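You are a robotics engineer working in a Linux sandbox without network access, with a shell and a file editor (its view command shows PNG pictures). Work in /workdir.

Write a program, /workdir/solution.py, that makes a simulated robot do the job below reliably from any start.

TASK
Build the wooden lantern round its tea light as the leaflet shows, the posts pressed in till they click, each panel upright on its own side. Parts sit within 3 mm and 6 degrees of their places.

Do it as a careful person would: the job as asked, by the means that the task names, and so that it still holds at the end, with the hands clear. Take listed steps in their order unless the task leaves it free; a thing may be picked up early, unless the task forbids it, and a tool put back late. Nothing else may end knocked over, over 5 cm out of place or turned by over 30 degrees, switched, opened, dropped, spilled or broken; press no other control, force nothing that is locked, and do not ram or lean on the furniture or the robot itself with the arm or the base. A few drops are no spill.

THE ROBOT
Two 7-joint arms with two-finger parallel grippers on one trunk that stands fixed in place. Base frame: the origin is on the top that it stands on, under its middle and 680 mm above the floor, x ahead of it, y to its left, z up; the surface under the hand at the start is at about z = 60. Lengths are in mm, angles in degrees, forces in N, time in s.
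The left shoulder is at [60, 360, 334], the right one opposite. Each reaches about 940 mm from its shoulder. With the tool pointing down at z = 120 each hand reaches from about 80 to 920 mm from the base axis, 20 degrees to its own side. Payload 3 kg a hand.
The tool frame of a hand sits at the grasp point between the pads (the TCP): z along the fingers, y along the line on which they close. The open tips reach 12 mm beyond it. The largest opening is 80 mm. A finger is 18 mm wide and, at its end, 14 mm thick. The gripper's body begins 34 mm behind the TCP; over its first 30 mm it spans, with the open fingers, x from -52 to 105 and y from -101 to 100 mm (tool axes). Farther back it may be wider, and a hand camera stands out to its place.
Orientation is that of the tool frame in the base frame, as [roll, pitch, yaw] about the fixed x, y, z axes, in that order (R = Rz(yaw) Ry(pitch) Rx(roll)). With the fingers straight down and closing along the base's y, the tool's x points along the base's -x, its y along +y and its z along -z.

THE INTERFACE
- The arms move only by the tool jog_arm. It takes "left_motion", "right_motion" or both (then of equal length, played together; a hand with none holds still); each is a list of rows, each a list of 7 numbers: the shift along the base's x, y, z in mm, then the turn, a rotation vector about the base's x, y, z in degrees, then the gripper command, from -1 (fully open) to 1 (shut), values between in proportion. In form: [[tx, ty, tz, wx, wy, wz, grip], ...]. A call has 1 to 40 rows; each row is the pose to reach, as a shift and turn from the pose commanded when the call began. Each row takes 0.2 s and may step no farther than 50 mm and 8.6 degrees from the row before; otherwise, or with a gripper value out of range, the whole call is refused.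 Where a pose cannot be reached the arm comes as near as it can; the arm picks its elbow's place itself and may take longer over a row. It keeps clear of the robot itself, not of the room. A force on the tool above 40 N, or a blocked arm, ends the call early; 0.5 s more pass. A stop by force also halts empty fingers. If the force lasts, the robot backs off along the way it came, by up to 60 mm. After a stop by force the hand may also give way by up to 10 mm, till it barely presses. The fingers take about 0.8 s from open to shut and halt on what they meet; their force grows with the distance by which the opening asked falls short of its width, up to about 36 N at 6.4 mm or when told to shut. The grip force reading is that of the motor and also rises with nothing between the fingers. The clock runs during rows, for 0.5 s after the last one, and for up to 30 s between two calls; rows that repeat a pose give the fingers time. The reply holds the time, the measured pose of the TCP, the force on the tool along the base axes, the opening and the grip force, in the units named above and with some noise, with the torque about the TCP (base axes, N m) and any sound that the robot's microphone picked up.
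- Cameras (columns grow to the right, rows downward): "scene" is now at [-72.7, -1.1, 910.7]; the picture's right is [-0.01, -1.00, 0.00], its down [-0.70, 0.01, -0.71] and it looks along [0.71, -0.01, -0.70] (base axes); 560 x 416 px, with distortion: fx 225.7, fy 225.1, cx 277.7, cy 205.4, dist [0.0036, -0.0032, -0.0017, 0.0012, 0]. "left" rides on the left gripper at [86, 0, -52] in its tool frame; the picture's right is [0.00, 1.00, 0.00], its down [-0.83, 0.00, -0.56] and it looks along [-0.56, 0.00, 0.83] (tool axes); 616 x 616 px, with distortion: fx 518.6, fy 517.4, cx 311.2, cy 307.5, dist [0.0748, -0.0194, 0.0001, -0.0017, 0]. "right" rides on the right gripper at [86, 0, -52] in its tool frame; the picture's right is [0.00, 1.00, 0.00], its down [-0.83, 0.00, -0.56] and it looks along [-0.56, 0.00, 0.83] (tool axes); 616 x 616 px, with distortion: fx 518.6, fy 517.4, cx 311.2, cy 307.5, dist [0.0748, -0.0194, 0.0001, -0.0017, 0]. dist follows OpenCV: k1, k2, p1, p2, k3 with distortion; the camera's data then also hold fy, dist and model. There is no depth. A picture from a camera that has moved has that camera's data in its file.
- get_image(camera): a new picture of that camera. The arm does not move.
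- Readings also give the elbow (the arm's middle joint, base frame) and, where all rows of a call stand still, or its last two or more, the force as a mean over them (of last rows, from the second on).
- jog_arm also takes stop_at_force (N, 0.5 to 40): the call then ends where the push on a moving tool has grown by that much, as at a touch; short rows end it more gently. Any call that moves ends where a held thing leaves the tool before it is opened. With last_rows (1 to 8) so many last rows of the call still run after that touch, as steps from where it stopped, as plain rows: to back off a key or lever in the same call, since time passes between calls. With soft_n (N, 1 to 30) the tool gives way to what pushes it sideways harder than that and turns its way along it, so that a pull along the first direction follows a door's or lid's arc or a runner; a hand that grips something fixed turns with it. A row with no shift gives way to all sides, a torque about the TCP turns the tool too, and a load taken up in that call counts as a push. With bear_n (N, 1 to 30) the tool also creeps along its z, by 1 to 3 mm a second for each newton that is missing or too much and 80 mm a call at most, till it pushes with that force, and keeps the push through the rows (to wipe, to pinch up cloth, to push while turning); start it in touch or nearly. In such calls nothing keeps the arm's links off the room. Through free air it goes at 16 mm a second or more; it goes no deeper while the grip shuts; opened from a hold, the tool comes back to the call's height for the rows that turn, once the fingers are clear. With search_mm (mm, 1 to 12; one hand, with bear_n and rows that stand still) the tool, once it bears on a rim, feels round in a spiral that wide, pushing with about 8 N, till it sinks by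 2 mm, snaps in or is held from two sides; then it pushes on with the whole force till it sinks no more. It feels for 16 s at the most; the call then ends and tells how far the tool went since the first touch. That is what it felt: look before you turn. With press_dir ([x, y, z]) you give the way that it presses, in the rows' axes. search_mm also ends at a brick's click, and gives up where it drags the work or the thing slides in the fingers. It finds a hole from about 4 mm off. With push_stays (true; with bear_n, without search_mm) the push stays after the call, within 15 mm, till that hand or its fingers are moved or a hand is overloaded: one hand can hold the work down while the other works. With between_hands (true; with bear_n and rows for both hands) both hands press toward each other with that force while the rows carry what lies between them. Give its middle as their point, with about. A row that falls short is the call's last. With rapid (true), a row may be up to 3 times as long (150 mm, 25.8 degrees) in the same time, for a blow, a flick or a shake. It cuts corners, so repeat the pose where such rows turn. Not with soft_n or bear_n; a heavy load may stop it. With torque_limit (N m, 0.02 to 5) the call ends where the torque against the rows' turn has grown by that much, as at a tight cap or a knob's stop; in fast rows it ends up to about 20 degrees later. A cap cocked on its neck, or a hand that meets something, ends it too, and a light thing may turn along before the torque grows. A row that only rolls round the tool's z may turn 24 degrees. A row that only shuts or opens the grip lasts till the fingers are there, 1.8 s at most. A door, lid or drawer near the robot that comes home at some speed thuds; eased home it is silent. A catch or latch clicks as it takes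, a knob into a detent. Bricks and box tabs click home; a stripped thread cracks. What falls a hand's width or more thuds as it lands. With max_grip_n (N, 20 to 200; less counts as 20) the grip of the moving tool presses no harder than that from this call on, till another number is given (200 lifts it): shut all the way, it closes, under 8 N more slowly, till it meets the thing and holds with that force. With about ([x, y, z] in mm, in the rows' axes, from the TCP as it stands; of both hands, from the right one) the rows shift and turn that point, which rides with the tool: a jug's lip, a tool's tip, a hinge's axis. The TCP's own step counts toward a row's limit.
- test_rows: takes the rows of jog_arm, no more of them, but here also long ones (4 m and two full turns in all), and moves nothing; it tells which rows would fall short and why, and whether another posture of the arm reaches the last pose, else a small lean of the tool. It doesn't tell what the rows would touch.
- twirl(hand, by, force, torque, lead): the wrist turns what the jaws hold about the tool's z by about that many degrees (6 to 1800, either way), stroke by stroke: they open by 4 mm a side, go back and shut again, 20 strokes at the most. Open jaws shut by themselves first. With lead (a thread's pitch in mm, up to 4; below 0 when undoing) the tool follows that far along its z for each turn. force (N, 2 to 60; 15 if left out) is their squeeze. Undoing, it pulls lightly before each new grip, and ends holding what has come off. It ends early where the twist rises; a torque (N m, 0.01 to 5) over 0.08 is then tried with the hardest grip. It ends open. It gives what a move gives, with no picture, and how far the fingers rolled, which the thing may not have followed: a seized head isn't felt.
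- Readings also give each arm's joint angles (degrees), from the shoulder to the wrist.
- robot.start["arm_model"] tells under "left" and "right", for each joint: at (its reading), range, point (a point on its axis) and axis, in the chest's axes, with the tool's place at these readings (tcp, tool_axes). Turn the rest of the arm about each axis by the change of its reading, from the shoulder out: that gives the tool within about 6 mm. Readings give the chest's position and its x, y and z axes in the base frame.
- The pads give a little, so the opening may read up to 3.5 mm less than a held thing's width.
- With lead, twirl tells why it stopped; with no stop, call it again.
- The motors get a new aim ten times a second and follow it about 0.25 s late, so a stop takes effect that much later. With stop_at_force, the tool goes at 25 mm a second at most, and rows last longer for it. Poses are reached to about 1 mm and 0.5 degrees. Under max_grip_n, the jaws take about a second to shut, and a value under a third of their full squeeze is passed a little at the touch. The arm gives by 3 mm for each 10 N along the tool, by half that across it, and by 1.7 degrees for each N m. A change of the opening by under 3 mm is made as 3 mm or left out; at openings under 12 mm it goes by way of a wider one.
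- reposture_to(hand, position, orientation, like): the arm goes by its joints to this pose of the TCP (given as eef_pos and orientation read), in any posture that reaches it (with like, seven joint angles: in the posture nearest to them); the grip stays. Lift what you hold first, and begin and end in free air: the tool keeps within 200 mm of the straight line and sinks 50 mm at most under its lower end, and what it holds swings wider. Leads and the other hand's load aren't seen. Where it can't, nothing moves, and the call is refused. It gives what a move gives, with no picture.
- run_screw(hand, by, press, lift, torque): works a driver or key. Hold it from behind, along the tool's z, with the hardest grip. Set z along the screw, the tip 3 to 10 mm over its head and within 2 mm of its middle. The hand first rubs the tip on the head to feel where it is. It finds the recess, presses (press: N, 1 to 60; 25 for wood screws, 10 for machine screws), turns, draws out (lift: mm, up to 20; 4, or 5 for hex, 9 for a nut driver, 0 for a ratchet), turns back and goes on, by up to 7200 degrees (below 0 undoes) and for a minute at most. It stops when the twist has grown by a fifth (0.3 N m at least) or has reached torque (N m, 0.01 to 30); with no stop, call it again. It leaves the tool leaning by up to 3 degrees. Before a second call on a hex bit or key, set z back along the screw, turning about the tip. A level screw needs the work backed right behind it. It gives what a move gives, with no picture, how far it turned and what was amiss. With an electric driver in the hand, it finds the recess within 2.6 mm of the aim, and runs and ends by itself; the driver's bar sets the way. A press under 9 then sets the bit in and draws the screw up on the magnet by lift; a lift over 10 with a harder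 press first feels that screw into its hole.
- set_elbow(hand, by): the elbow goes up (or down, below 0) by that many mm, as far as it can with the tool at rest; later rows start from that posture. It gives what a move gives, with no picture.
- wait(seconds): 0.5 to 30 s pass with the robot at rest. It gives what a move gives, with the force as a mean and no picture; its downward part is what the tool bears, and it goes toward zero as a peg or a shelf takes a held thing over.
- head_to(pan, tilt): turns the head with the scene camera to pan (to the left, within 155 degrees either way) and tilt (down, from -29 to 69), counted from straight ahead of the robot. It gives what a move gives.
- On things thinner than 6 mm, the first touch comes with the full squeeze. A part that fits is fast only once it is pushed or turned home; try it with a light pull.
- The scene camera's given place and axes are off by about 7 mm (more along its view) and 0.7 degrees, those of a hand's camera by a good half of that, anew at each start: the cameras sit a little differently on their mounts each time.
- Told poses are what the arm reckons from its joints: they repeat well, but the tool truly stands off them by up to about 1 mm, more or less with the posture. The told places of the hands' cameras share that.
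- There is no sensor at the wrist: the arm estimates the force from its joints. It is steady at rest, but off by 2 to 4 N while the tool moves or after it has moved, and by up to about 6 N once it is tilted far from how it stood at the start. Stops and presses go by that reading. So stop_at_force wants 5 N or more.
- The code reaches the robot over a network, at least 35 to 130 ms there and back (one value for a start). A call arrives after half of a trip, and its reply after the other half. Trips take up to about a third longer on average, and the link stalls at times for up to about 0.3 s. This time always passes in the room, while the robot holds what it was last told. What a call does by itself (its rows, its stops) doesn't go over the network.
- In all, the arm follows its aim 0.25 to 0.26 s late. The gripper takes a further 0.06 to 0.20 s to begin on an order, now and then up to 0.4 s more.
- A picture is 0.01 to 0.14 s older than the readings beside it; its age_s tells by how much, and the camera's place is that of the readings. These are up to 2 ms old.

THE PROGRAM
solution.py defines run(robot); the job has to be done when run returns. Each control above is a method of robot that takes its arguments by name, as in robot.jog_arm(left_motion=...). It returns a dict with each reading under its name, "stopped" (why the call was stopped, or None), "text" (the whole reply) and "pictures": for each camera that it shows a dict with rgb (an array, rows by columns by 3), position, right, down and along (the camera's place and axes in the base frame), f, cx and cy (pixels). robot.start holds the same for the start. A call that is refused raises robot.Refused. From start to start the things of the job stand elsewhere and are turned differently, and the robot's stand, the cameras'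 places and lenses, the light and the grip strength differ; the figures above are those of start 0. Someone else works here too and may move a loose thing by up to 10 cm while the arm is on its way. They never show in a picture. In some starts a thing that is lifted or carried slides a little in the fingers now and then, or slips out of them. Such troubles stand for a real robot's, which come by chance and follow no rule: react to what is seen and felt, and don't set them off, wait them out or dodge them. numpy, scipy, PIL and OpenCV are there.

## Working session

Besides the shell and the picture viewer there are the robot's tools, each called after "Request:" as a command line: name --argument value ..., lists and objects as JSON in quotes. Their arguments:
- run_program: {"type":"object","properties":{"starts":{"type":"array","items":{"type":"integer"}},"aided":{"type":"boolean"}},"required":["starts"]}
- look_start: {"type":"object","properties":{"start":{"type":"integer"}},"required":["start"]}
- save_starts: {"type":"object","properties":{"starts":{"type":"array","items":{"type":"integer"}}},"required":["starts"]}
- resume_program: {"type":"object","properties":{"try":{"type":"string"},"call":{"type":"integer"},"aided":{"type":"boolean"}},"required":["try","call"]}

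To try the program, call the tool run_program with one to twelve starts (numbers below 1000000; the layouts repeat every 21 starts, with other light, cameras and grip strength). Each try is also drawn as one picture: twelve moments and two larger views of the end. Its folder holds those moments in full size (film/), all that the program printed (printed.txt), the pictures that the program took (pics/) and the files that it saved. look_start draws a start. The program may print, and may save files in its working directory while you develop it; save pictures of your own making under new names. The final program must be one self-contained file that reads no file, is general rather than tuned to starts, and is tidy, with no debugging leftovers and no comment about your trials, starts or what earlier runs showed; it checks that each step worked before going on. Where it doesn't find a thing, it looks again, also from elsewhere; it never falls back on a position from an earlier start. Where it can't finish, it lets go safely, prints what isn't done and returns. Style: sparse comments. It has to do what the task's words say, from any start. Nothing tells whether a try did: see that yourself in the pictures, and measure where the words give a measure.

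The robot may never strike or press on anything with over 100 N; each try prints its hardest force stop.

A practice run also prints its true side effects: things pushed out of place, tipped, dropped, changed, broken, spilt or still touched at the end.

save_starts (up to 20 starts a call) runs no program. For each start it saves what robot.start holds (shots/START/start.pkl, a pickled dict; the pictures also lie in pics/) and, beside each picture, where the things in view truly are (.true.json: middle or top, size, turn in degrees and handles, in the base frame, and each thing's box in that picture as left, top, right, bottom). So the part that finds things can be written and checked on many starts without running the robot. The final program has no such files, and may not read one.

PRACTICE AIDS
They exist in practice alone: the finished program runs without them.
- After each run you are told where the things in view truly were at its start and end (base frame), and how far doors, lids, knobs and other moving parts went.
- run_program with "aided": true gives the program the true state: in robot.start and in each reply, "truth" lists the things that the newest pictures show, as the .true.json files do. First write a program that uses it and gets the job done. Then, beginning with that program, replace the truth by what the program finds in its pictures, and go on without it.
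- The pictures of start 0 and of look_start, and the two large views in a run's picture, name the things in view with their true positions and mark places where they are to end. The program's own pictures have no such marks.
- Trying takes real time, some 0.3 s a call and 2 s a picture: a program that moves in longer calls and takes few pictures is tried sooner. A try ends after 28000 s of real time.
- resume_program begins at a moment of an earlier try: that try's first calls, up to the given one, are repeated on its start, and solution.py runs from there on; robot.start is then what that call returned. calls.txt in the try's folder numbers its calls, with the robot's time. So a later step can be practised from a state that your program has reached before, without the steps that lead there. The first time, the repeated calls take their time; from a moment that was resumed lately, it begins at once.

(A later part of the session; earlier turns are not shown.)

```bash
cd /workdir && ls && wc -l src/*.py && cat build.sh && cat src/a_head.py src/b_shapes.py
```

```text
__pycache__
build.sh
col.py
crop.py
dev.py
ed.py
exp1.py
kv.py
lg.sh
lib.py
m2.py
mont.py
o1.txt
o2.txt
off.py
pics
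probe1.py
probe2.py
runs
shots
solution.py
src
src_v1
src_v2
st.py
start0
sv.py
t1.py
t10.py
t11.py
t2.py
t3.py
t4.py
t5.py
t6.py
t7.py
t8.py
t9.py
tab.py
ts.py
v
   72 src/a_head.py
  258 src/b_shapes.py
  403 src/c_vision.py
   98 src/d_arm.py
  130 src/e_world.py
  258 src/f_motion.py
  184 src/g_job.py
  298 src/h_job.py
   54 src/z_dev.py
 1755 total
#!/bin/bash
cd /workdir
if [ "$1" = final ]; then cat src/[a-y]_*.py > solution.py; else cat src/[a-z]_*.py > solution.py; fi
python -m py_compile solution.py && wc -l solution.py
"""Builds the wooden lantern: tea light, four posts, four panels, roof."""
import collections
import functools
import itertools

import cv2
import numpy as np
from scipy.ndimage import gaussian_filter, gaussian_filter1d, map_coordinates, maximum_filter
from scipy.sparse.csgraph import dijkstra
from scipy.spatial import Delaunay, cKDTree
from scipy.spatial.transform import Rotation

X, Y, Z = np.eye(3)
HANDS = ("left", "right")
CAMERA = np.array([[0, -0.8266, -0.5628, 86], [1, 0, 0, 0], [0, -0.5628, 0.8266, -52], [0, 0, 0, 1]])
DOWN = np.diag([-1.0, 1.0, -1.0])


class Trouble(Exception):
    """A step went wrong in a way that another attempt may mend."""


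# ---------------------------------------------------------------- poses

def turn(vector):
    return Rotation.from_rotvec(np.asarray(vector, float), degrees=True).as_matrix()


def turn_of(matrix):
    return Rotation.from_matrix(matrix).as_rotvec(degrees=True)


def pose(at=(0, 0, 0), yaw=0.0, axes=None):
    T = np.eye(4)
    T[:3, :3] = turn(Z * yaw) if axes is None else axes
    T[:3, 3] = at
    return T


def shifted(T, by):
    T = T.copy()
    T[..., :3, 3] += by
    return T


def nudged(T, twist):
    return pose(T[:3, 3] + twist[:3], axes=turn(twist[3:]) @ T[:3, :3])


def offset(A, B):
    """The shift and turn that lead from pose A to pose B."""
    return np.r_[B[:3, 3] - A[:3, 3], turn_of(B[:3, :3] @ A[:3, :3].T)]


def apply(T, points):
    return np.asarray(points) @ T[:3, :3].T + T[:3, 3]


def yaw_of(T):
    return np.degrees(np.arctan2(T[1, 0], T[0, 0]))


def lean_of(T):
    return np.degrees(np.arccos(np.clip(T[2, 2], -1, 1)))


def wrap(angle, period=360.0):
    return (angle + period / 2) % period - period / 2


inv = np.linalg.inv
norm = np.linalg.norm


# ---------------------------------------------------------------- shapes of the things

def rectangle(a, b=None, at=(0, 0)):
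    b = a if b is None else b
    return np.array([[a, b], [-a, b], [-a, -b], [a, -b]], float) + at


def circle(radius, at=(0, 0), n=32):
    a = np.arange(n) * 2 * np.pi / n
    return radius * np.c_[np.cos(a), np.sin(a)] + at


def rounded(half, radius):
    arc = circle(radius, n=12)
    return np.vstack([np.roll(arc, -3 * k, 0)[:4] + c for k, c in enumerate(rectangle(half - radius))])


def outward(outline):
    step = np.roll(outline, -1, 0) - outline
    return np.c_[step[:, 1], -step[:, 0], np.zeros(len(step))] / norm(step, axis=1)[:, None]


def level(outline, z):
    return np.c_[outline, np.full(len(outline), float(z))]


def lattice(xs, ys, zs):
    return np.array(list(itertools.product(xs, ys, zs)), float)


class Shape:
    """Edge samples to fit, colour tests to search by, boxes that hide, and points to keep clear of."""

    def __init__(self, period, spacing=4.0, hides_itself=False):
        self.period, self.spacing, self.hides_itself = period, spacing, hides_itself
        self.edges = np.zeros((0, 13))  # point, direction, normals of the two faces, whether only seen as an outline
        self.boxes = np.zeros((0, 6))  # middle, half size
        self.cloud = np.zeros((0, 3))
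        self.painted = np.zeros((0, 3))  # points that show the part's own hue from every side
        self.tests = []

    @property
    def middle(self):
        return (self.cloud.min(0) + self.cloud.max(0)) / 2

    def edge(self, a, b, face, other, rim_only=False):
        a, b = np.asarray(a, float), np.asarray(b, float)
        length = norm(b - a)
        n = max(1, round(length / self.spacing))
        rows = [np.r_[a + (b - a) * (k + 1) / (n + 1), (b - a) / length, face, other, rim_only] for k in range(n)]
        self.edges = np.vstack([self.edges, rows])

    def ring(self, outline, z, face=Z):
        corners = level(outline, z)
        for a, b, side in zip(corners, np.roll(corners, -1, 0), outward(outline)):
            self.edge(a, b, side, face)

    def drawing(self, corners, face):
        for a, b in zip(corners, np.roll(corners, -1, 0)):
            self.edge(a, b, face, face)

    def hole(self, outline, z):
        self.drawing(level(outline, z), Z)

    def prism(self, outline, low, high, smooth=False):
        self.ring(outline, high)
        self.ring(outline, low, -Z)
        sides = outward(outline)
        for p, side, before in zip(outline, sides, np.roll(sides, 1, 0)):
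            self.edge([*p, low], [*p, high], side, before, smooth)

    def box(self, a, b, low, high, at=(0, 0), solid=True):
        row = np.array([*at, (low + high) / 2, a, b, (high - low) / 2])
        self.boxes = np.vstack([self.boxes, row])
        if solid:
            grid = lattice(*(np.linspace(-1, 1, 2 + int(half / 4)) for half in row[3:]))
            self.cloud = np.vstack([self.cloud, row[:3] + grid[np.abs(grid).max(1) == 1] * row[3:]])

    def drum(self, radius, low, high):
        self.box(0.68 * radius, 0.68 * radius, low, high, solid=False)
        self.cloud = np.vstack([self.cloud] + [level(circle(radius, n=12), z) for z in (low, high)])

    def test(self, channel, inside, outside, low, high, floor=0.4):
        """The channel's mean at `inside`, less that at `outside`, should rise from `low` to `high`."""
        self.tests.append((channel, inside, outside, low, high, floor))

    def joined(self, other, T, rigidly):
        both, R = Shape(360, hides_itself=True), T[:3, :3]
        turned = (other.edges[:, 3:12].reshape(-1, 3) @ R.T).reshape(-1, 9)
        edges = np.c_[apply(T, other.edges[:, :3]), turned, other.edges[:, 12]]
        both.edges = np.vstack([self.edges, edges]) if rigidly else self.edges
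        both.boxes = np.vstack([self.boxes, np.c_[apply(T, other.boxes[:, :3]), other.boxes[:, 3:] @ np.abs(R.T)]])
        both.cloud = np.vstack([self.cloud, apply(T, other.cloud)])
        return both


PITCH, BASE_TOP, RECESS_FLOOR = 42.0, 12.0, 8.0
TENON, POST_BODY_TOP, POST_LENGTH, PANEL_HEIGHT = 8.0, 98.0, 106.0, 89.0
CORNERS = rectangle(PITCH)
NOWHERE = np.zeros((0, 3))
PANELS = ("fir", "house", "star", "heart")


def base_shape():
    s = Shape(90)
    s.ring(rounded(57.9, 5), BASE_TOP - 0.8)
    for c in CORNERS:
        s.hole(rectangle(5.9, at=c), BASE_TOP)
    s.hole(circle(20.5), BASE_TOP)
    s.box(57, 57, 0, BASE_TOP - 1)
    s.cloud *= [58 / 57, 58 / 57, BASE_TOP / (BASE_TOP - 1)]
    plate = level(circle(44, n=8), BASE_TOP)[::2]
    s.test("warm", plate, level(circle(75, n=4), 0), 0.0, 0.12)
    s.test("bright", level(circle(4, n=4), BASE_TOP), plate, -0.5, -0.2)
    s.test("bright", plate, level(CORNERS, BASE_TOP), 0.05, 0.3)
    return s


def roof_shape():
    s = Shape(90)
    s.ring(rounded(57.9, 5), 6)
    for c in CORNERS:
        s.hole(circle(4.6, c, 8), 6.6)
    s.prism(circle(12, n=16), 17.6, 30, True)
    s.box(57, 57, 0, 6)
    s.drum(12, 17.6, 34)
    plate = level(circle(46, n=4), 6)
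    s.test("warm", plate, level(circle(75, n=4), 0), 0.0, 0.12)
    s.test("bright", plate, level(circle(4, n=4), 27), 0.15, 0.45, 0.2)
    s.test("bright", plate, level(CORNERS, 6), 0.0, 0.2)
    return s


def light_shape():
    s = Shape(0)
    s.prism(circle(19), 0, 16.2, True)
    s.drum(19, 0, 17)
    s.box(3, 3, 17, 36)
    top = level(circle(14, n=8), 17)
    s.test("bright", top, level(circle(28, n=8), 0), -0.15, 0.05)
    s.test("warm", np.array([[0, 0, 26.0]]), top, 0.0, 0.15)
    s.test("warm", NOWHERE, top, -0.4, -0.25)
    return s


def post_shape():
    s = Shape(90, 6.0, True)
    for c in rectangle(5.7):
        s.prism(rectangle(3.3, at=c), TENON, POST_BODY_TOP - 0.7)
        s.box(3.3, 3.3, TENON, POST_BODY_TOP - 0.7, c, solid=False)
    s.box(5, 5, 0, POST_BODY_TOP, solid=False)
    s.box(2, 2, POST_BODY_TOP, POST_LENGTH - 1)
    s.spacing = 2.5
    s.prism(rectangle(4.9), 0.6, TENON)
    s.prism(circle(3, n=10), POST_BODY_TOP, POST_LENGTH - 0.8, True)
    body = lattice((-9, 0, 9), (-9, 0, 9), np.linspace(TENON, POST_BODY_TOP, 12))
    s.cloud = np.vstack([s.cloud, body[body[:, :2].any(1)], level(rectangle(5), 0)])
    s.painted = np.vstack([lattice((-6, 6), (-6, 6), np.linspace(11, 95, 9)), Z * 3, Z * 103])
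    s.test("post", lattice((-5, 5), (-5, 5), (45, 70, 93)), NOWHERE, 0.1, 0.5, 0.1)
    return s


MOTIFS = {  # the right half of each, from the top down
    "fir": [(0, 75), (11.5, 55), (7, 55), (14.5, 44), (8, 44), (18.5, 32), (3.5, 32), (3.5, 22)],
    "house": [(0, 75), (19, 56), (17, 56), (17, 28), (5, 28), (5, 46)],
    "star": [(0, 71), (6, 54.5), (22, 54.5), (10, 44.5), (13.5, 29), (0, 38)],
    "heart": [(0, 55), (4, 62), (11, 65), (18, 62.5), (22, 55), (19, 46), (0, 28)],
}


def panel_shape(name):
    s = Shape(180)
    s.prism(rectangle(36.5, 2), 0, PANEL_HEIGHT)
    s.box(36.5, 2, 0, PANEL_HEIGHT)
    half = np.array(MOTIFS[name], float)
    outline = np.vstack([half, (half * [-1, 1])[half[:, 0] > 0][::-1]])
    for side in (-1, 1):
        s.drawing(np.insert(outline, 1, 2.6 * side, 1), side * Y)
    s.spacing = 1.0
    for x, z in itertools.product((-1, 1), (-1, 1)):
        corner = np.array([36.5 * x, 0, (z > 0) * PANEL_HEIGHT])
        s.edge(corner - 2 * Y, corner + 2 * Y, x * X, z * Z)
    rim = lattice(np.linspace(-33, 33, 7), [0], np.linspace(3.5, PANEL_HEIGHT - 3.5, 9))
    s.painted = rim[(np.abs(rim[:, 0]) > 30) | (np.abs(rim[:, 2] - PANEL_HEIGHT / 2) > 38)]
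    s.test(name, lattice((-31, -25, 25, 31), [0], (33, 57, 84)), NOWHERE, 0.1, 0.8, 0.0)
    return s


def panel_holder_shape():
    s = Shape(180, 8.0, True)
    for y in (-16.65, 16.65):
        s.prism(rectangle(100, 13.35, (0, y)), 0, 22)
        s.box(100, 13.35, 0, 22, (0, y))
    s.test("warm", lattice(range(-90, 91, 30), (-18, 18), [22]), lattice((-114, 114), (-18, 18), [0]), 0.1, 0.35, 0.2)
    return s


def post_holder_shape():
    s = Shape(90, 6.0)
    s.prism(rectangle(55), 0, 21)
    for c in rectangle(30):
        s.hole(circle(13.5, c, 12), 21)
    s.box(55, 55, 0, 21)
    wood = level(np.vstack([circle(45, n=4), [0, 0]]), 21)
    s.test("warm", wood, level(circle(75, n=4), 0), 0.2, 0.4, 0.2)
    s.test("bright", wood, level(rectangle(30), 21), 0.1, 0.4, 0.2)
    return s


def leaflet_shape():
    s = Shape(360, 20.0)
    corners = np.array([[-211, -96.5, 4], [211, -96.5, 4], [211, 57, 264], [-211, 57, 264]])
    s.drawing(corners, np.array([0, -0.87, 0.5]))
    for side in corners[[0, 3]], corners[[1, 2]]:
        line = np.linspace(*side, 8)[1:-1]
        s.test("bright", line * [0.97, 1, 1], line * [1.06, 1, 1], 0.0, 0.2, 0.7)
    for f in np.arange(6) / 6:
        s.box(205, 85 - 96 * (f + 1 / 6) + 14, 266 * f, 266 * (f + 1 / 6), (0, 56 * (f + 1 / 6) + 4), solid=False)
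    grid = lattice(np.linspace(-1, 1, 19), np.linspace(-1, 1, 7), np.linspace(0, 1, 13))
    x, y, f = grid[np.abs(grid[:, :2]).max(1) == 1].T
    s.cloud = np.c_[212 * x, 56 * f + y * (98 - 96 * f), 268 * f]
    return s


def fingers_shape(opening):
    s = Shape(360, 1.3)
    for side in (-1, 1):
        y = side * (opening / 2 + np.array([2, 9, 9.3, 14.2, 7.5, 14]))
        s.edge([9, y[0], 9.8], [9, y[1], 9.8], X, X)
        s.edge([9, y[2], -7], [9, y[2], 8.8], X, X)
        s.edge([9, y[3], -7], [9, y[3], 8.8], X, X)
        s.box(9.5, 7.5, -10, 11.5, (0, y[4]))
        s.box(10.5, 13.5, -34, -10, (0, y[5]))
    return s


def boxes_between(*corners):
    low, high = np.array(corners[::2], float), np.array(corners[1::2], float)
    return np.c_[(low + high) / 2, (high - low) / 2]


@functools.cache
def hand_shape(opening):
    """The gripper's body, in the first two boxes, and its fingers."""
    s, inner = Shape(360), opening / 2
    for x, y, z, a, b, c in boxes_between(
            (-33, -102, -115), (33, 102, -34), (-53, -28, -115), (106, 28, -34),
            (-9.5, inner, -10), (9.5, inner + 15, 11.5), (-9.5, -inner - 15, -10), (9.5, -inner, 11.5),
            (-11, inner + 1, -34), (11, inner + 27, -10), (-11, -inner - 27, -34), (11, -inner - 1, -10)):
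        s.box(a, b, z - c, z + c, (x, y))
    return s


SHAPES = {"base": base_shape(), "roof": roof_shape(), "tea light": light_shape(), "post": post_shape(),
          "panel holder": panel_holder_shape(), "post holder": post_holder_shape(), "leaflet": leaflet_shape(),
          **{name: panel_shape(name) for name in PANELS}}
```

```bash
cd /workdir && cat src/c_vision.py src/d_arm.py
```

```text
# ---------------------------------------------------------------- pictures

class Thing:
    def __init__(self, kind, T, shape=None):
        self.kind, self.T, self.shape = kind, T, shape or SHAPES[kind]
        self.lost = self.fallen = self.clicked = False
        self.views = []  # the pictures that a fallen part was found in

    @property
    def at(self):
        return self.T[:3, 3]

    @property
    def middle(self):
        return apply(self.T, self.shape.middle)

    def holds(self, points, grow):
        local = apply(inv(self.T), points)[:, None]
        return (np.abs(local - self.shape.boxes[:, :3]) < self.shape.boxes[:, 3:] + grow).all(2).any(1)


HUES = {  # middle, tolerance, least saturation
    "post": (-29, 13, 0.1), "fir": (-126, 20, 0.14), "house": (131, 22, 0.14), "star": (-78, 8, 0.35),
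    "heart": (-3, 10, 0.28),
}


def ramp(value, low, high):
    return np.clip((value - low) / (high - low), 0, 1)


class View:
    """One picture of a hand's camera; `mount` is the shared estimate of how that camera sits off its told place."""

    def __init__(self, picture, tool, opening, mount):
        self.image = picture["rgb"].astype(np.float32)
        self.focal = np.array([picture["f"], picture.get("fy", picture["f"])])
        self.middle = np.array([picture["cx"], picture["cy"]])
        self.lens = np.asarray(picture.get("dist", np.zeros(5)), float)
        self.tool, self.mount, self.slack = tool, mount, np.zeros(6)
        self.fingers = Thing("fingers", tool, fingers_shape(opening))
        self.place()

    def place(self):
        self.fingers.T = nudged(self.tool, self.slack)
        self.T = self.fingers.T @ CAMERA @ nudged(np.eye(4), self.mount)
        self.free = self.uncovered([(self.fingers.T, box) for box in self.fingers.shape.boxes])

    def uncovered(self, boxes):
        mask = np.ones(self.image.shape[:2], np.float32)
        for T, box in boxes:
            corners = apply(T, box[:3] + lattice(*[(-1, 1)] * 3) * (box[3:] + 0.8))
            if self.rays(corners)[2].min() > 10:
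                cv2.fillConvexPoly(mask, cv2.convexHull(self.project(corners)[0].astype(np.int32)), 0)
        return mask

    def rays(self, points):
        T = self.T.astype(points.dtype)
        c = (points - T[:3, 3]) @ T[:3, :3]
        depth = np.maximum(c[..., 2], 1)
        return np.clip(c[..., 0] / depth, -1.6, 1.6), np.clip(c[..., 1] / depth, -1.6, 1.6), depth

    def project(self, points):
        x, y, depth = self.rays(points)
        (k1, k2, p1, p2, k3), (fx, fy), (cx, cy) = self.lens.tolist(), self.focal.tolist(), self.middle.tolist()
        r2 = x * x + y * y
        radial = 1 + r2 * (k1 + r2 * (k2 + r2 * k3))
        u = (x * radial + 2 * p1 * x * y + p2 * (r2 + 2 * x * x)) * fx + cx
        v = (y * radial + 2 * p2 * x * y + p1 * (r2 + 2 * y * y)) * fy + cy
        height, width = self.image.shape[:2]
        return np.stack([u, v], -1), (depth > 20) & (u > 4) & (v > 4) & (u < width - 5) & (v < height - 5)

    def channels(self):
        """Colour measures, and under "grain" the local edge direction as a doubled angle."""
        soft = cv2.GaussianBlur(self.image, (0, 0), 1.0)
        r, g, b = np.log(soft + 8).transpose(2, 0, 1)
        tint, grey = np.dstack([r - g, b - g]), soft.mean(2)
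        some = np.vstack([tint[::6, ::6].reshape(-1, 2), np.zeros((50, 2), np.float32)])
        red, blue = (tint - np.median(some[norm(some, axis=1) < 0.2], 0)).transpose(2, 0, 1)
        hue, saturation = np.degrees(np.arctan2(blue, red)), np.hypot(red, blue)
        dx, dy = (cv2.Sobel(soft, cv2.CV_32F, k, 1 - k) / (8 * grey[..., None] + 200) for k in (1, 0))
        grain = cv2.GaussianBlur(np.dstack([(dx * dx - dy * dy).sum(2), 2 * (dx * dy).sum(2)]), (0, 0), 1.6)
        return {"grain": grain / (norm(grain, axis=2, keepdims=True) + 0.02 ** 2),
                "bright": np.log(grey + 8), "warm": np.clip(r - b, -0.2, 0.8),
                **{kind: ramp(np.abs(hue - middle), width + 8, width) * ramp(saturation, 0.6 * least, 1.3 * least)
                   for kind, (middle, width, least) in HUES.items()}}

    def along(self, grain, x, y, ways):
        """How well the grain seen along the rays (x, y) suits edges that run these ways."""
        a, b, c = np.moveaxis((ways @ self.T[:3, :3]).astype(np.float32), -1, 0)
        u, v = a - c * x, b - c * y
        return np.maximum((grain[..., 0] * (v * v - u * u) - grain[..., 1] * 2 * u * v) / (u * u + v * v + 1e-6), 0) ** 2

    def response(self, points, ways):
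        points = points.astype(np.float32)
        grain = cv2.remap(self.channels["grain"], self.project(points)[0], None, cv2.INTER_LINEAR)
        return self.along(grain, *self.rays(points)[:2], ways)

    def hidden(self, points, things, grow):
        eye = self.T[:3, 3]
        blocked = np.zeros(len(points), bool)
        for thing in things:
            back = inv(thing.T)
            start = apply(back, points)[:, None]
            ray = apply(back, eye) - start + 1e-9
            centre, half = thing.shape.boxes[:, :3], thing.shape.boxes[:, 3:] + grow
            a, b = (centre - half - start) / ray, (centre + half - start) / ray
            near, far = np.minimum(a, b).max(2), np.maximum(a, b).min(2)
            blocked |= ((near < far) & (far > 0) & (far < 1)).any(1)
        return blocked

    def visible_edges(self, thing, others):
        edges = thing.shape.edges
        ray = apply(inv(thing.T), self.T[:3, 3]) - edges[:, :3]
        one, two = (edges[:, 6:9] * ray).sum(1) > 0, (edges[:, 9:12] * ray).sum(1) > 0
        edges = edges[np.where(edges[:, 12] > 0, one != two, one | two) & self.project(apply(thing.T, edges[:, :3]))[1]]
        points = apply(thing.T, edges[:, :3])
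        keep = ~self.hidden(points, [o for o in [*others, self.fingers] if o is not thing], 0.7)
        if thing.shape.hides_itself:
            keep &= ~self.hidden(points, [thing], -0.2)
        return edges[keep]


class Scan:
    """The contrast found along the normal of each edge sample of a thing that a view should show."""

    def __init__(self, view, thing, edges, reach):
        self.points = apply(thing.T, edges[:, :3])
        pixels = view.project(self.points)[0]
        along = view.project(self.points + 0.1 * edges[:, 3:6] @ thing.T[:3, :3].T)[0] - pixels
        along /= norm(along, axis=1)[:, None] + 1e-9
        across = np.c_[-along[:, 1], along[:, 0]]
        self.rate = np.stack([((view.project(self.points + 0.1 * axis)[0] - pixels) * across).sum(1) * 10
                              for axis in np.eye(3)], 1)
        self.rows = twist_rows(self.rate, self.points - thing.at)
        self.steps = np.arange(-reach - 3, reach + 3.01, 0.5)
        grid = (pixels[:, None, None] + across[:, None, None] * self.steps[:, None, None]
                + along[:, None, None] * np.arange(-2, 3)[:, None]).astype(np.float32).reshape(len(pixels), -1, 2)
        strip = cv2.remap(view.image, grid, None, cv2.INTER_LINEAR, borderMode=cv2.BORDER_REPLICATE)
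        strip = strip.reshape(len(pixels), -1, 5, 3).mean(2)
        self.slope = norm(gaussian_filter1d(strip, 1.3, axis=1, order=1, mode="nearest"), axis=2) * 2
        self.contrast = self.slope / (gaussian_filter1d(strip.mean(2), 4, axis=1, mode="nearest") + 25)
        left, mid, right = self.slope[:, :-2], self.slope[:, 1:-1], self.slope[:, 2:]
        self.peaks = ((mid > left) & (mid >= right)) * ramp(self.contrast[:, 1:-1], 0.02, 0.07)
        self.places = self.steps[1:-1] + 0.25 * (left - right) / np.minimum(left - 2 * mid + right, -1e-6)

    def nearest(self, reach):
        """How far off the best edge near each sample lies, in pixels, and how much it counts."""
        near = np.exp(-0.5 * np.minimum((self.places / reach) ** 2, 50))
        best = np.arange(len(self.points)), (self.peaks * np.minimum(self.contrast[:, 1:-1], 0.4) * near).argmax(1)
        misses = np.where(self.peaks[best] > 0, self.places[best], 0)
        return misses, self.peaks[best] * np.clip(1 - (misses / (1.5 * reach)) ** 2, 0, 1) ** 2

    def agreement(self, twists, blur):
        """How many samples would lie on an edge after each of these small moves."""
        hits = np.minimum(gaussian_filter1d(self.peaks, 2 * blur, axis=1) * 5 * blur, 1)
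        index = np.rint(2 * (twists @ self.rows.T - self.steps[1])).astype(int).clip(0, hits.shape[1] - 1)
        return hits[np.arange(len(hits)), index].sum(1)


def twist_rows(rate, arms):
    return np.c_[rate, np.radians(np.cross(arms, rate))]


def sightings(views, thing, others):
    pairs = [(view, view.visible_edges(thing, others)) for view in views]
    return [(view, edges) for view, edges in pairs if len(edges) > 5]


def snap(views, thing, others, twists):
    """Moves the thing by whichever of the twists lays its edges best on those in the pictures."""
    votes = -1e-3 * norm(twists, axis=1)
    for view, edges in sightings(views, thing, others):
        edges = edges[::1 + len(edges) // 300]
        reach = min(np.abs(twists @ Scan(view, thing, edges, 1).rows.T).max(), 90)
        votes += Scan(view, thing, edges, np.ceil(reach)).agreement(twists, max(1.0, reach / 14))
    thing.T = nudged(thing.T, twists[votes.argmax()])


def flat_twists(shift, angle, n=15):
    steps = np.linspace(-shift, shift, n)
    grid = lattice(steps, steps, np.linspace(-angle, angle, 9 if angle else 1))
    return np.c_[grid[:, :2], np.zeros((len(grid), 3)), grid[:, 2]]


def free_twists(thing, shift, angle, n=2500):
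    spin = np.random.default_rng(0).normal(size=(n, 6)) * np.linspace(0, 0.6, n)[:, None]
    return np.c_[shift * spin[:, :3] + np.cross(np.radians(angle * spin[:, 3:]), thing.at - thing.middle), angle * spin[:, 3:]]


def fit(views, thing, others, spread, axes=np.eye(3), reaches=(3, 2, 1.5, 1.2), anchor=None):
    """Lays the thing's edges on the pictures; `spread` is how far it may be from `anchor` in mm and degrees."""
    anchor = thing.T if anchor is None else anchor
    frame = np.kron(np.eye(2), axes)
    prior = frame @ np.diag(1 / np.square(spread)) @ frame.T
    seen = sightings(views, thing, others)
    for reach in reaches:
        H, b = prior.copy(), prior @ offset(thing.T, anchor)
        for view, edges in seen:
            scan = Scan(view, thing, edges, np.ceil(2 * reach))
            misses, weights = scan.nearest(reach)
            H += scan.rows.T @ (scan.rows * weights[:, None])
            b += scan.rows.T @ (weights * misses)
        thing.T = nudged(thing.T, np.linalg.solve(H, b))


def match(views, thing, others):
    """The share of the thing's edge samples that lie on an edge, and how many should be in sight."""
    weights = [Scan(view, thing, edges, 3).nearest(1.5)[1] for view, edges in sightings(views, thing, others)]
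    count = sum(map(len, weights))
    return sum(map(np.sum, weights)) / max(count, 1), count


def colour_match(views, thing, others):
    views = [view for view, _ in sightings(views, thing, others)]

    def mean(channel, points):
        points, values = apply(thing.T, points), []
        for view in views if len(points) else ():
            pixels, inside = view.project(points)
            inside &= ~view.hidden(points, [o for o in [*others, view.fingers] if o is not thing], -1.0)
            u, v = np.rint(pixels[inside]).astype(int).T
            values += list(view.channels[channel][v, u])
        return np.mean(values) if values else np.nan if len(points) else 0.0

    factors = [floor + (1 - floor) * ramp(mean(channel, inside) - mean(channel, outside), low, high)
               for channel, inside, outside, low, high, floor in thing.shape.tests]
    return np.prod(np.nan_to_num(factors, nan=0.8))


def align_on_fingers(views):
    """A first guess at one camera's mount, from where it shows the fingers."""
    mount, steps = views[0].mount, np.linspace(-16, 16, 33)
    shifts = lattice(steps, steps, 1.4 * steps[::2])
    votes = -0.01 * np.square(shifts).sum(1)
    for view in views:
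        edges, T = view.fingers.shape.edges, view.fingers.T
        points = apply(T, edges[:, :3]) + (shifts @ view.T[:3, :3].T)[:, None]
        votes += view.response(points, edges[:, 3:6] @ T[:3, :3].T).sum(1)
    results = []
    for _ in range(6):
        shift = shifts[votes.argmax()]
        votes[norm((shifts - shift) * [1, 1, 0.4], axis=1) < 2] = 0
        mount[:] = np.r_[-shift, 0, 0, 0]
        calibrate(views, [])
        results.append((sum(match([view], view.fingers, [])[0] for view in views), tuple(mount)))
    mount[:] = max(results)[1]
    calibrate(views, [])


def calibrate(views, things):
    """Fits the cameras' mounts and the things on the table together; gives how far the table lies off."""
    for view in views:
        view.place()
    mounts = list({id(view.mount): view.mount for view in views}.values())
    blocks = np.arange(6 * (len(mounts) + len(views) + len(things))).reshape(-1, 6) + 1
    at = dict(zip(map(id, [*mounts, *views, *things]), blocks))
    seen = [(thing, *pair) for thing in things for pair in sightings(views, thing, things)]
    seen += [(view.fingers, *pair) for view in views for pair in sightings([view], view.fingers, [])]
    rise = 0.0
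    for reach in (10, 10, 8, 6, 5, 4, 3, 2, 2, 1.5, 1.2, 1.2):
        H, b = np.zeros((blocks.size + 1,) * 2), np.zeros(blocks.size + 1)
        for thing, view, edges in seen:
            fingers = thing is view.fingers
            scan = Scan(view, thing, edges, np.ceil(2 * reach))
            misses, weights = scan.nearest(reach)
            R = view.T[:3, :3]
            index, J = at[id(view.mount)], -twist_rows(scan.rate @ R, (scan.points - view.T[:3, 3]) @ R)
            if not fingers:
                index = np.r_[index, at[id(view)], at[id(thing)], 0]
                J = np.c_[J, -twist_rows(scan.rate, scan.points - view.tool[:3, 3]), scan.rows, scan.rate[:, 2]]
            H[np.ix_(index, index)] += J.T @ (J * weights[:, None])
            b[index] += J.T @ (weights * misses)
        priors = [(m, m, [4] * 3 + [0.4] * 3) for m in mounts] + [(v, v.slack, [0.25] * 3 + [0.03] * 3) for v in views]
        priors += [(t, np.zeros(6), [9, 9, 1e-3, 1e-3, 1e-3, 9]) for t in things]
        for owner, value, spread in priors:
            index = at[id(owner)]
            H[index, index] += 1 / np.square(spread)
            b[index] -= value / np.square(spread)
        H[0, 0] += 0.01
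        step = np.linalg.solve(H, b)
        for owner, value, _ in priors[:len(mounts) + len(views)]:
            value += step[at[id(owner)]]
        for thing in things:
            thing.T = nudged(shifted(thing.T, Z * step[0]), step[at[id(thing)]])
        for view in views:
            view.place()
        rise += step[0]
    return rise


class Ground:
    """The pictures laid onto level planes over a piece of the table, to search for a shape at every place and turn."""

    def __init__(self, views, low, high, cell=3.0):
        self.views, self.low, self.high, self.cell = views, np.array(low, float), np.array(high, float), cell

    def lay(self, z):
        if z not in self.laid:
            points = np.dstack([self.x, self.y, np.full_like(self.x, z)])
            self.laid[z] = []
            for view in self.views:
                pixels, inside = view.project(points)
                if inside.any():
                    window = tuple(slice(k.min(), k.max() + 1) for k in np.nonzero(inside))
                    pixels = np.ascontiguousarray(pixels[window])
                    free = inside[window] * cv2.remap(view.free, pixels, None, cv2.INTER_NEAREST)
                    self.laid[z].append((view, window, pixels, free, view.rays(points[window])))
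        return self.laid[z]

    def layer(self, z, what):
        """At height z: a colour channel by its name, or the response to edges that run along a direction."""
        if (z, what) not in self.layers:
            total, count = np.zeros_like(self.x), np.full_like(self.x, 1e-3)
            for view, window, pixels, free, (x, y, _) in self.lay(z):
                value = cv2.remap(view.channels[what if isinstance(what, str) else "grain"], pixels, None, cv2.INTER_LINEAR)
                if not isinstance(what, str):
                    value = view.along(value, x, y, np.array(what))
                total[window] += value * free
                count[window] += free
            self.layers[z, what] = total / (count if isinstance(what, str) else count + 0.15)
        return self.layers[z, what]

    def mean(self, points, whats):
        total = np.zeros(self.size, np.float32)
        for (x, y, z), what in zip(points, whats):
            i, j = round(x / self.cell) + self.pad, round(y / self.cell) + self.pad
            total += self.layer(3 * round(z / 3), what)[i:i + self.size[0], j:j + self.size[1]]
        return total / max(len(points), 1)

    def search(self, shape, rest, period, count=4):
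        """The best scores and poses of a shape that lies as `rest` but for its place and its turn about z."""
        R = rest[:3, :3]
        marks = shape.edges[(np.maximum(shape.edges[:, 6:9] @ R[2], shape.edges[:, 9:12] @ R[2]) > 0.3)
                            & (shape.edges[:, 12] == 0)]
        marks = marks[::1 + len(marks) // 70]
        radius = norm(apply(rest, marks[:, :3])[:, :2], axis=1).max()
        self.pad, self.laid, self.layers = int((radius + 60) / self.cell), {}, {}
        self.size = tuple(((self.high - self.low) / self.cell).astype(int))
        self.x, self.y = np.meshgrid(*((low + self.cell * np.arange(-self.pad, n + self.pad)).astype(np.float32)
                                       for low, n in zip(self.low, self.size)), indexing="ij")
        best, best_yaw = np.zeros(self.size, np.float32), np.zeros(self.size)
        for yaw in np.arange(0, period + 1e-3, min(10, np.degrees(1.4 * self.cell / radius))):
            T = pose(yaw=yaw) @ rest
            d = marks[:, 3:6] @ T[:3, :3].T
            d = d * np.where(d[:, 2] + 1e-3 * d[:, 1] < 0, -1, 1)[:, None]
            heading = np.round(np.arctan2(d[:, 1], d[:, 0]) * 8 / np.pi) * np.pi / 8
            flat = np.hypot(d[:, 0], d[:, 1])
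            ways = np.c_[flat * np.cos(heading), flat * np.sin(heading), d[:, 2]].round(1)
            score = self.mean(apply(T, marks[:, :3]), map(tuple, ways))
            for channel, inside, outside, low, high, floor in shape.tests:
                names = itertools.repeat(channel)
                contrast = self.mean(apply(T, inside), names) - self.mean(apply(T, outside), names)
                score *= floor + (1 - floor) * ramp(contrast, low, high)
            best_yaw[score > best] = yaw
            best = np.maximum(best, score)
        cells = np.argwhere((best == maximum_filter(best, 9)) & (best > 0.02))
        cells = sorted(map(tuple, cells), key=lambda c: -best[c])[:count]
        return [(best[c], pose([*(self.low + self.cell * np.array(c)), 0], best_yaw[c]) @ rest) for c in cells]


def hue_field(views, kind, others, low, high, cell=3.0):
    """For a grid of points: how surely all pictures show the part's hue there, known things aside."""
    grid = np.stack(np.meshgrid(*(np.arange(a, b, cell, dtype=np.float32) for a, b in zip(low, high)), indexing="ij"), -1)
    tall = [(other.T, box) for other in others for box in other.shape.boxes if box[5] > 15]
    total = count = 0
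    for view in views:
        pixels, inside = view.project(grid.reshape(len(grid), -1, 3))
        seen = inside * cv2.remap(view.free * view.uncovered(tall), pixels, None, cv2.INTER_NEAREST)
        total, count = total + seen * cv2.remap(view.channels[kind], pixels, None, cv2.INTER_LINEAR), count + seen
    field, points = (total / np.maximum(count + 0.3, 2.5)).ravel() ** 2, grid.reshape(-1, 3)
    likely = np.nonzero(field > 0.1)[0]
    for other in others:
        near = likely[norm(points[likely] - other.middle, axis=1) < np.ptp(other.shape.cloud, axis=0).max()]
        field[near[other.holds(points[near], 1.5)]] = 0
    return gaussian_filter(field.reshape(grid.shape[:3]), 0.7), points


def fill_hue(views, kind, others, low, high, cell=3.0, n=900):
    """The poses in which a part best fills the space that has its hue."""
    field, points = hue_field(views, kind, others, low, high, cell)
    rng, shape, weights = np.random.default_rng(0), SHAPES[kind], field.ravel().astype(float) ** 3 + 1e-12
    at = points[rng.choice(len(points), n, p=weights / weights.sum())].astype(float)
    axes, best = turn(rng.normal(size=(n, 3)) * 90), np.zeros(n)
    for k, spread in enumerate(np.geomspace(1, 0.04, 180)):
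        new_at = at + rng.normal(size=(n, 3)) * 12 * spread
        new_axes = turn(rng.normal(size=(n, 3)) * 25 * spread) @ axes
        cells = ((shape.painted - shape.middle) @ new_axes.transpose(0, 2, 1) + new_at[:, None] - low) / cell
        score = map_coordinates(field, cells.transpose(2, 0, 1), order=1).mean(1)
        better = score > best
        at[better], axes[better], best[better] = new_at[better], new_axes[better], score[better]
        if k % 45 == 44:
            fitter = np.tile(np.argsort(-best)[:n // 2], 2)
            at, axes, best = at[fitter], axes[fitter], best[fitter]
    poses, live = [], best > max(0.12, best.max() / 2)
    while live.any() and len(poses) < 3:
        k = np.argmax(best * live)
        poses.append(pose(at[k], axes=axes[k]) @ pose(-shape.middle))
        live &= (norm(at - at[k], axis=1) > 10) | (np.abs(axes[:, :, 2] @ axes[k, :, 2]) < 0.97)
    return poses


# ---------------------------------------------------------------- the arm's geometry

class Chain:
    """Forward and inverse kinematics of one arm, for many postures at once."""

    def __init__(self, start, hand):
        model = start["arm_model"][hand]
        chest = pose(start["chest position"], axes=np.array(start["chest axes"]).T)
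        self.zero = np.array(model["at"])
        self.low, self.high = np.array(model["range"]).T
        self.points = apply(chest, model["point"])
        axes = np.array(model["axis"]) @ chest[:3, :3].T
        self.axes = axes / norm(axes, axis=1)[:, None]
        self.cross = np.array([np.cross(np.eye(3), axis) for axis in self.axes])
        self.tool = inv(self.links(np.array([start[hand + "_joint angles"]]))[0, 6]) @ tool_reading(start, hand)
        self.shoulder = self.points[1]
        self.link_of, self.balls, self.radii = self.cover_links()

    def cover_links(self):
        shoulder, upper, elbow, wrist, flange = self.points[[1, 2, 3, 4, 6]]
        fore = wrist + self.axes[4] * ((elbow - wrist) @ self.axes[4]) * 0.75
        head = flange + self.axes[6] * ((wrist - flange) @ self.axes[6])
        balls = [(0, shoulder - Z * d, r) for d, r in ((0, 85), (90, 75), (170, 70), (250, 90))]
        balls += [(1, shoulder + self.axes[1] * d, 68) for d in (-75, 75)]
        balls += [(2, shoulder + (upper - shoulder) * f, 63) for f in (0.3, 0.45, 0.6, 0.8)]
        balls += [(3, elbow + self.axes[3] * d, 58) for d in (-52, 0, 52)]
        balls += [(3, (elbow + fore) / 2, 60)]
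        balls += [(4, fore + (wrist - fore) * f, 58) for f in (0, 0.15, 0.3, 0.45)]
        balls += [(4, fore + (wrist - fore) * f + self.axes[5] * d, r) for d in (-75, 75)
                  for f, r in ((0.6, 36), (0.8, 42), (1, 50))]
        balls += [(5, wrist, 54), (5, (wrist + head) / 2, 52), (5, head, 52), (6, (head + flange) / 2, 50),
                  (6, flange * 0.85 + head * 0.15, 46)]
        return (np.array(column) for column in zip(*balls))

    def links(self, q):
        angle = np.radians(q - self.zero)[..., None, None]
        joint = np.zeros((len(q), 7, 4, 4))
        joint[..., :3, :3] = np.eye(3) + np.sin(angle) * self.cross + (1 - np.cos(angle)) * (self.cross @ self.cross)
        joint[..., :3, 3] = self.points - (joint[..., :3, :3] @ self.points[..., None])[..., 0]
        joint[..., 3, 3] = 1
        for k in range(1, 7):
            joint[:, k] = joint[:, k - 1] @ joint[:, k]
        return joint

    def forward(self, q):
        return self.links(q)[:, 6] @ self.tool

    def spheres(self, q):
        links = self.links(q)[:, self.link_of]
        return (links[..., :3, :3] @ self.balls[..., None])[..., 0] + links[..., :3, 3]

    def jacobian(self, links):
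        """The tool's motion for each joint; a turn of one radian counts as 200 mm."""
        axes = (links[..., :3, :3] @ self.axes[..., None])[..., 0]
        points = (links[..., :3, :3] @ self.points[..., None])[..., 0] + links[..., :3, 3]
        return np.concatenate([np.cross(axes, (links[:, 6] @ self.tool)[:, None, :3, 3] - points), 200 * axes], 2)

    def seeds(self, goals, swivel):
        """Elbow-up postures that face the goals."""
        way = goals[:, :3, 3] - 200 * goals[:, :3, 2] - self.shoulder
        heading = np.degrees(np.arctan2(way[:, 1], way[:, 0])) * np.sign(self.axes[0, 2])
        q = np.tile([0.0, 0, swivel, 115, 0, 65, 0], (len(goals), 1))
        q[:, 0] = heading - swivel
        rest = self.forward(q)[:, :3, :3].transpose(0, 2, 1) @ goals[:, :3, :3]
        roll = np.degrees(np.arctan2(rest[:, 1, 0] - rest[:, 0, 1], rest[:, 0, 0] + rest[:, 1, 1]))
        middle = (self.low[6] + self.high[6]) / 2
        q[:, 6] = middle + wrap(roll * np.sign(self.axes[6] @ self.tool[:3, 2]) - middle)
        return np.clip(q, self.low + 5, self.high - 5)

    def strain(self, q):
        """Grows as a posture nears the joints' ends or loses a way to move."""
        room = np.minimum(q - self.low, self.high - q)
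        ease = np.linalg.svd(self.jacobian(self.links(q)), compute_uv=False)[:, 5]
        return (4 * ramp(room, 25, 4) ** 3).sum(1) + 99 * (room.min(1) < 3) + 4 * ramp(ease, 85, 25) ** 2 + 99 * (ease < 18)

    def solve(self, goals, q, rounds=25):
        """Least joint motion from q to each goal; gives the postures and how far they fall short."""
        q = np.array(q, float)
        for _ in range(rounds + 1):
            links = self.links(q)
            tool = links[:, 6] @ self.tool
            twist = Rotation.from_matrix(goals[:, :3, :3] @ tool[:, :3, :3].transpose(0, 2, 1)).as_rotvec()
            miss = np.c_[goals[:, :3, 3] - tool[:, :3, 3], 200 * twist]
            short = norm(miss, axis=1)
            if _ == rounds or short.max() < 0.3:
                break
            J = self.jacobian(links)
            step = np.degrees(J @ np.linalg.solve(J.transpose(0, 2, 1) @ J + 60 * np.eye(6), miss[..., None]))[..., 0]
            step *= np.minimum(1, 20 / (np.abs(step).max(1, keepdims=True) + 1e-9))
            q = np.clip(q + step, self.low, self.high)
        return q, short


def tool_reading(reply, hand):
    axes = Rotation.from_euler("xyz", reply[hand + "_orientation"], degrees=True).as_matrix()
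    return pose(reply[hand + "_eef_pos"], axes=axes)
```

```bash
cd /workdir && cat src/e_world.py
```

```text
# ---------------------------------------------------------------- what is known of the table

AREA = (90, -480), (1020, 480)
WIDE_AREA = (250, -850), (850, 850)
HOLDER_FLOOR = {"post": 5.0, **{name: 4.0 for name in PANELS}}
KIT = ("leaflet", "leaflet", "post holder", "panel holder", "panel holder", "base", "roof", "tea light", *PANELS,
       *["post"] * 4)
LANDINGS = {  # height and tilt in which a round or flat part may come to rest
    "tea light": [(10, 0), (22, 0), (8, 25), (19, 90), (31, 90), (25, 134), (37, 134)],
    "roof": [(12, 0), (22, 0), (106, 0), (12, 12), (25, 25), (40, 43), (52, 62), (33, 149)],
}
FAIR, GOOD = 0.33, 0.6


def settle(views, thing, others, shift=6.0, angle=6.0):
    """Refines the place of a thing, which stays level unless it has fallen; gives how well it then fits the pictures."""
    if thing.fallen:
        for scale in 1, 0.4:
            snap(views, thing, others, free_twists(thing, scale * shift, scale * angle))
            fit(views, thing, others, [2, 2, 2, 2, 2, 2])
    else:
        snap(views, thing, others, flat_twists(shift, angle * (thing.shape.period > 0)))
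        fit(views, thing, others, [4, 4, 0.4, 0.1, 0.1, 3])
    share, count = match(views, thing, others)
    return share * colour_match(views, thing, others) * min(count / 25, 1)


def end_for_end(thing):
    middle = thing.shape.middle
    return thing.T @ pose(middle, axes=turn(Y * 180)) @ pose(-middle)


class World:
    def __init__(self):
        self.z, self.things = 0.0, []

    def all(self, kind):
        return [thing for thing in self.things if thing.kind == kind and not thing.lost]

    def but(self, *left_out):
        return [thing for thing in self.things if thing not in left_out and not thing.lost]

    def find_table(self, views):
        ground, heights = Ground(views, *AREA, 5.0), np.arange(-90, 181, 15.0)
        scores = [sum(score for kind in ("base", "roof")
                      for score, _ in ground.search(SHAPES[kind], pose(Z * z), 90, 1)) for z in heights]
        self.z = heights[np.argmax(gaussian_filter1d(scores, 0.7))]

    def guesses(self, views, thing, reach):
        kind, shape = thing.kind, thing.shape
        low, high = WIDE_AREA if kind == "leaflet" else AREA
        if reach:
            low, high = thing.middle[:2] - reach, thing.middle[:2] + reach
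        ground = Ground(views, low, high, 4.0 if kind == "leaflet" else 3.0)
        if kind == "post":
            found = [holder.T @ pose([*hole, HOLDER_FLOOR[kind]]) for holder in self.all("post holder") for hole in rectangle(30)]
        else:
            found = [T for _, T in ground.search(shape, pose(Z * (self.z + HOLDER_FLOOR.get(kind, 0))), shape.period, 5)]
        period = 90 if kind == "lantern" else shape.period or 1
        found = [T @ pose(yaw=period * round((yaw_of(thing.T) - yaw_of(T)) / period)) for T in found]
        if kind == "lantern":
            return [T @ pose(yaw=side) for T in found[:3] for side in (0, 90, -90, 180)]
        if thing.fallen and kind in LANDINGS:
            for z, tilt in LANDINGS[kind]:
                rest = pose(Z * (self.z + z), axes=turn(X * tilt))
                found += [T for _, T in ground.search(shape, rest, 360 if tilt else shape.period, 2)]
        elif thing.fallen:
            for T in fill_hue(views, kind, self.but(thing), np.r_[low, self.z - 3], np.r_[high, self.z + 135]):
                level_side = np.degrees(np.arctan2(T[2, 1], T[2, 0]))
                found += [T @ pose(yaw=level_side + roll) for roll in (0, 22, 45, 68)] if kind == "post" else [T]
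        return found

    def find(self, views, thing, reach=None, least=FAIR):
        """Moves the thing to where it fits the pictures best, if that is better than `least`."""
        others, best = self.but(thing), None
        for T in self.guesses(views, thing, reach):
            trial = Thing(thing.kind, T, thing.shape)
            trial.fallen = thing.fallen
            if not any(other.holds(trial.middle[None], [4, 4, 0]).any() for other in others):
                score = settle(views, trial, others)
                if score > least:
                    best, least = trial, score + 0.02
        note('   find', thing.kind, least, best and best.middle, best and best.T[:3, 2], best and yaw_of(best.T))
        if best:
            thing.T, thing.lost = best.T, False
        return best is not None

    def refine_fallen(self, views, thing):
        """Fits a fallen part closely and tells its top from its bottom."""
        others, results = self.but(thing), []
        settle(views, thing, others, 3, 3)
        for T in [thing.T, end_for_end(thing)] if thing.kind in HUES else [thing.T]:
            thing.T = T
            fit(views, thing, others, [1, 1, 1, 1, 1, 1])
            results.append((match(views, thing, others)[0], thing.T))
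        note('   ends', [r[0] for r in results], thing.middle)
        score, thing.T = max(results, key=lambda result: result[0])
        thing.views, thing.lost = views, score < FAIR

    def find_lost(self, views, reach=None):
        for thing in self.things:
            if thing.lost:
                self.find(views, thing, reach)

    def review(self, views):
        """Follows the things in plain sight that fit the pictures clearly better somewhere else."""
        for thing in self.but():
            others, trial = self.but(thing), Thing(thing.kind, thing.T, thing.shape)
            if not thing.fallen and match(views, trial, others)[1] > 0.2 * len(thing.shape.edges) + 20:
                score = settle(views, trial, others)
                note('   review', thing.kind, score, match(views, trial, others)[1], offset(thing.T, trial.T))
                if score < FAIR:
                    self.find(views, thing, 110, max(score + 0.25, 0.5))

    def track(self, views, thing, shift):
        """Refines the thing's place; makes sure from the newest picture that it has not been moved."""
        before, others = thing.T, self.but(thing)
        settle(views, thing, others, shift, shift)
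        share, count = match(views[-1:], thing, others)
        note('track', thing.kind, share, count, offset(before, thing.T), thing.at, yaw_of(thing.T))
        if count < 15 or share > GOOD:
            return
        if not thing.fallen and self.find(views[-1:], thing, 60, max(share + 0.15, FAIR)):
            thing.lost = norm(thing.at - before[:3, 3]) > 10
        else:
            thing.lost = share < FAIR
        if thing.lost:
            raise Trouble(f"the {thing.kind} is not where it was")
```

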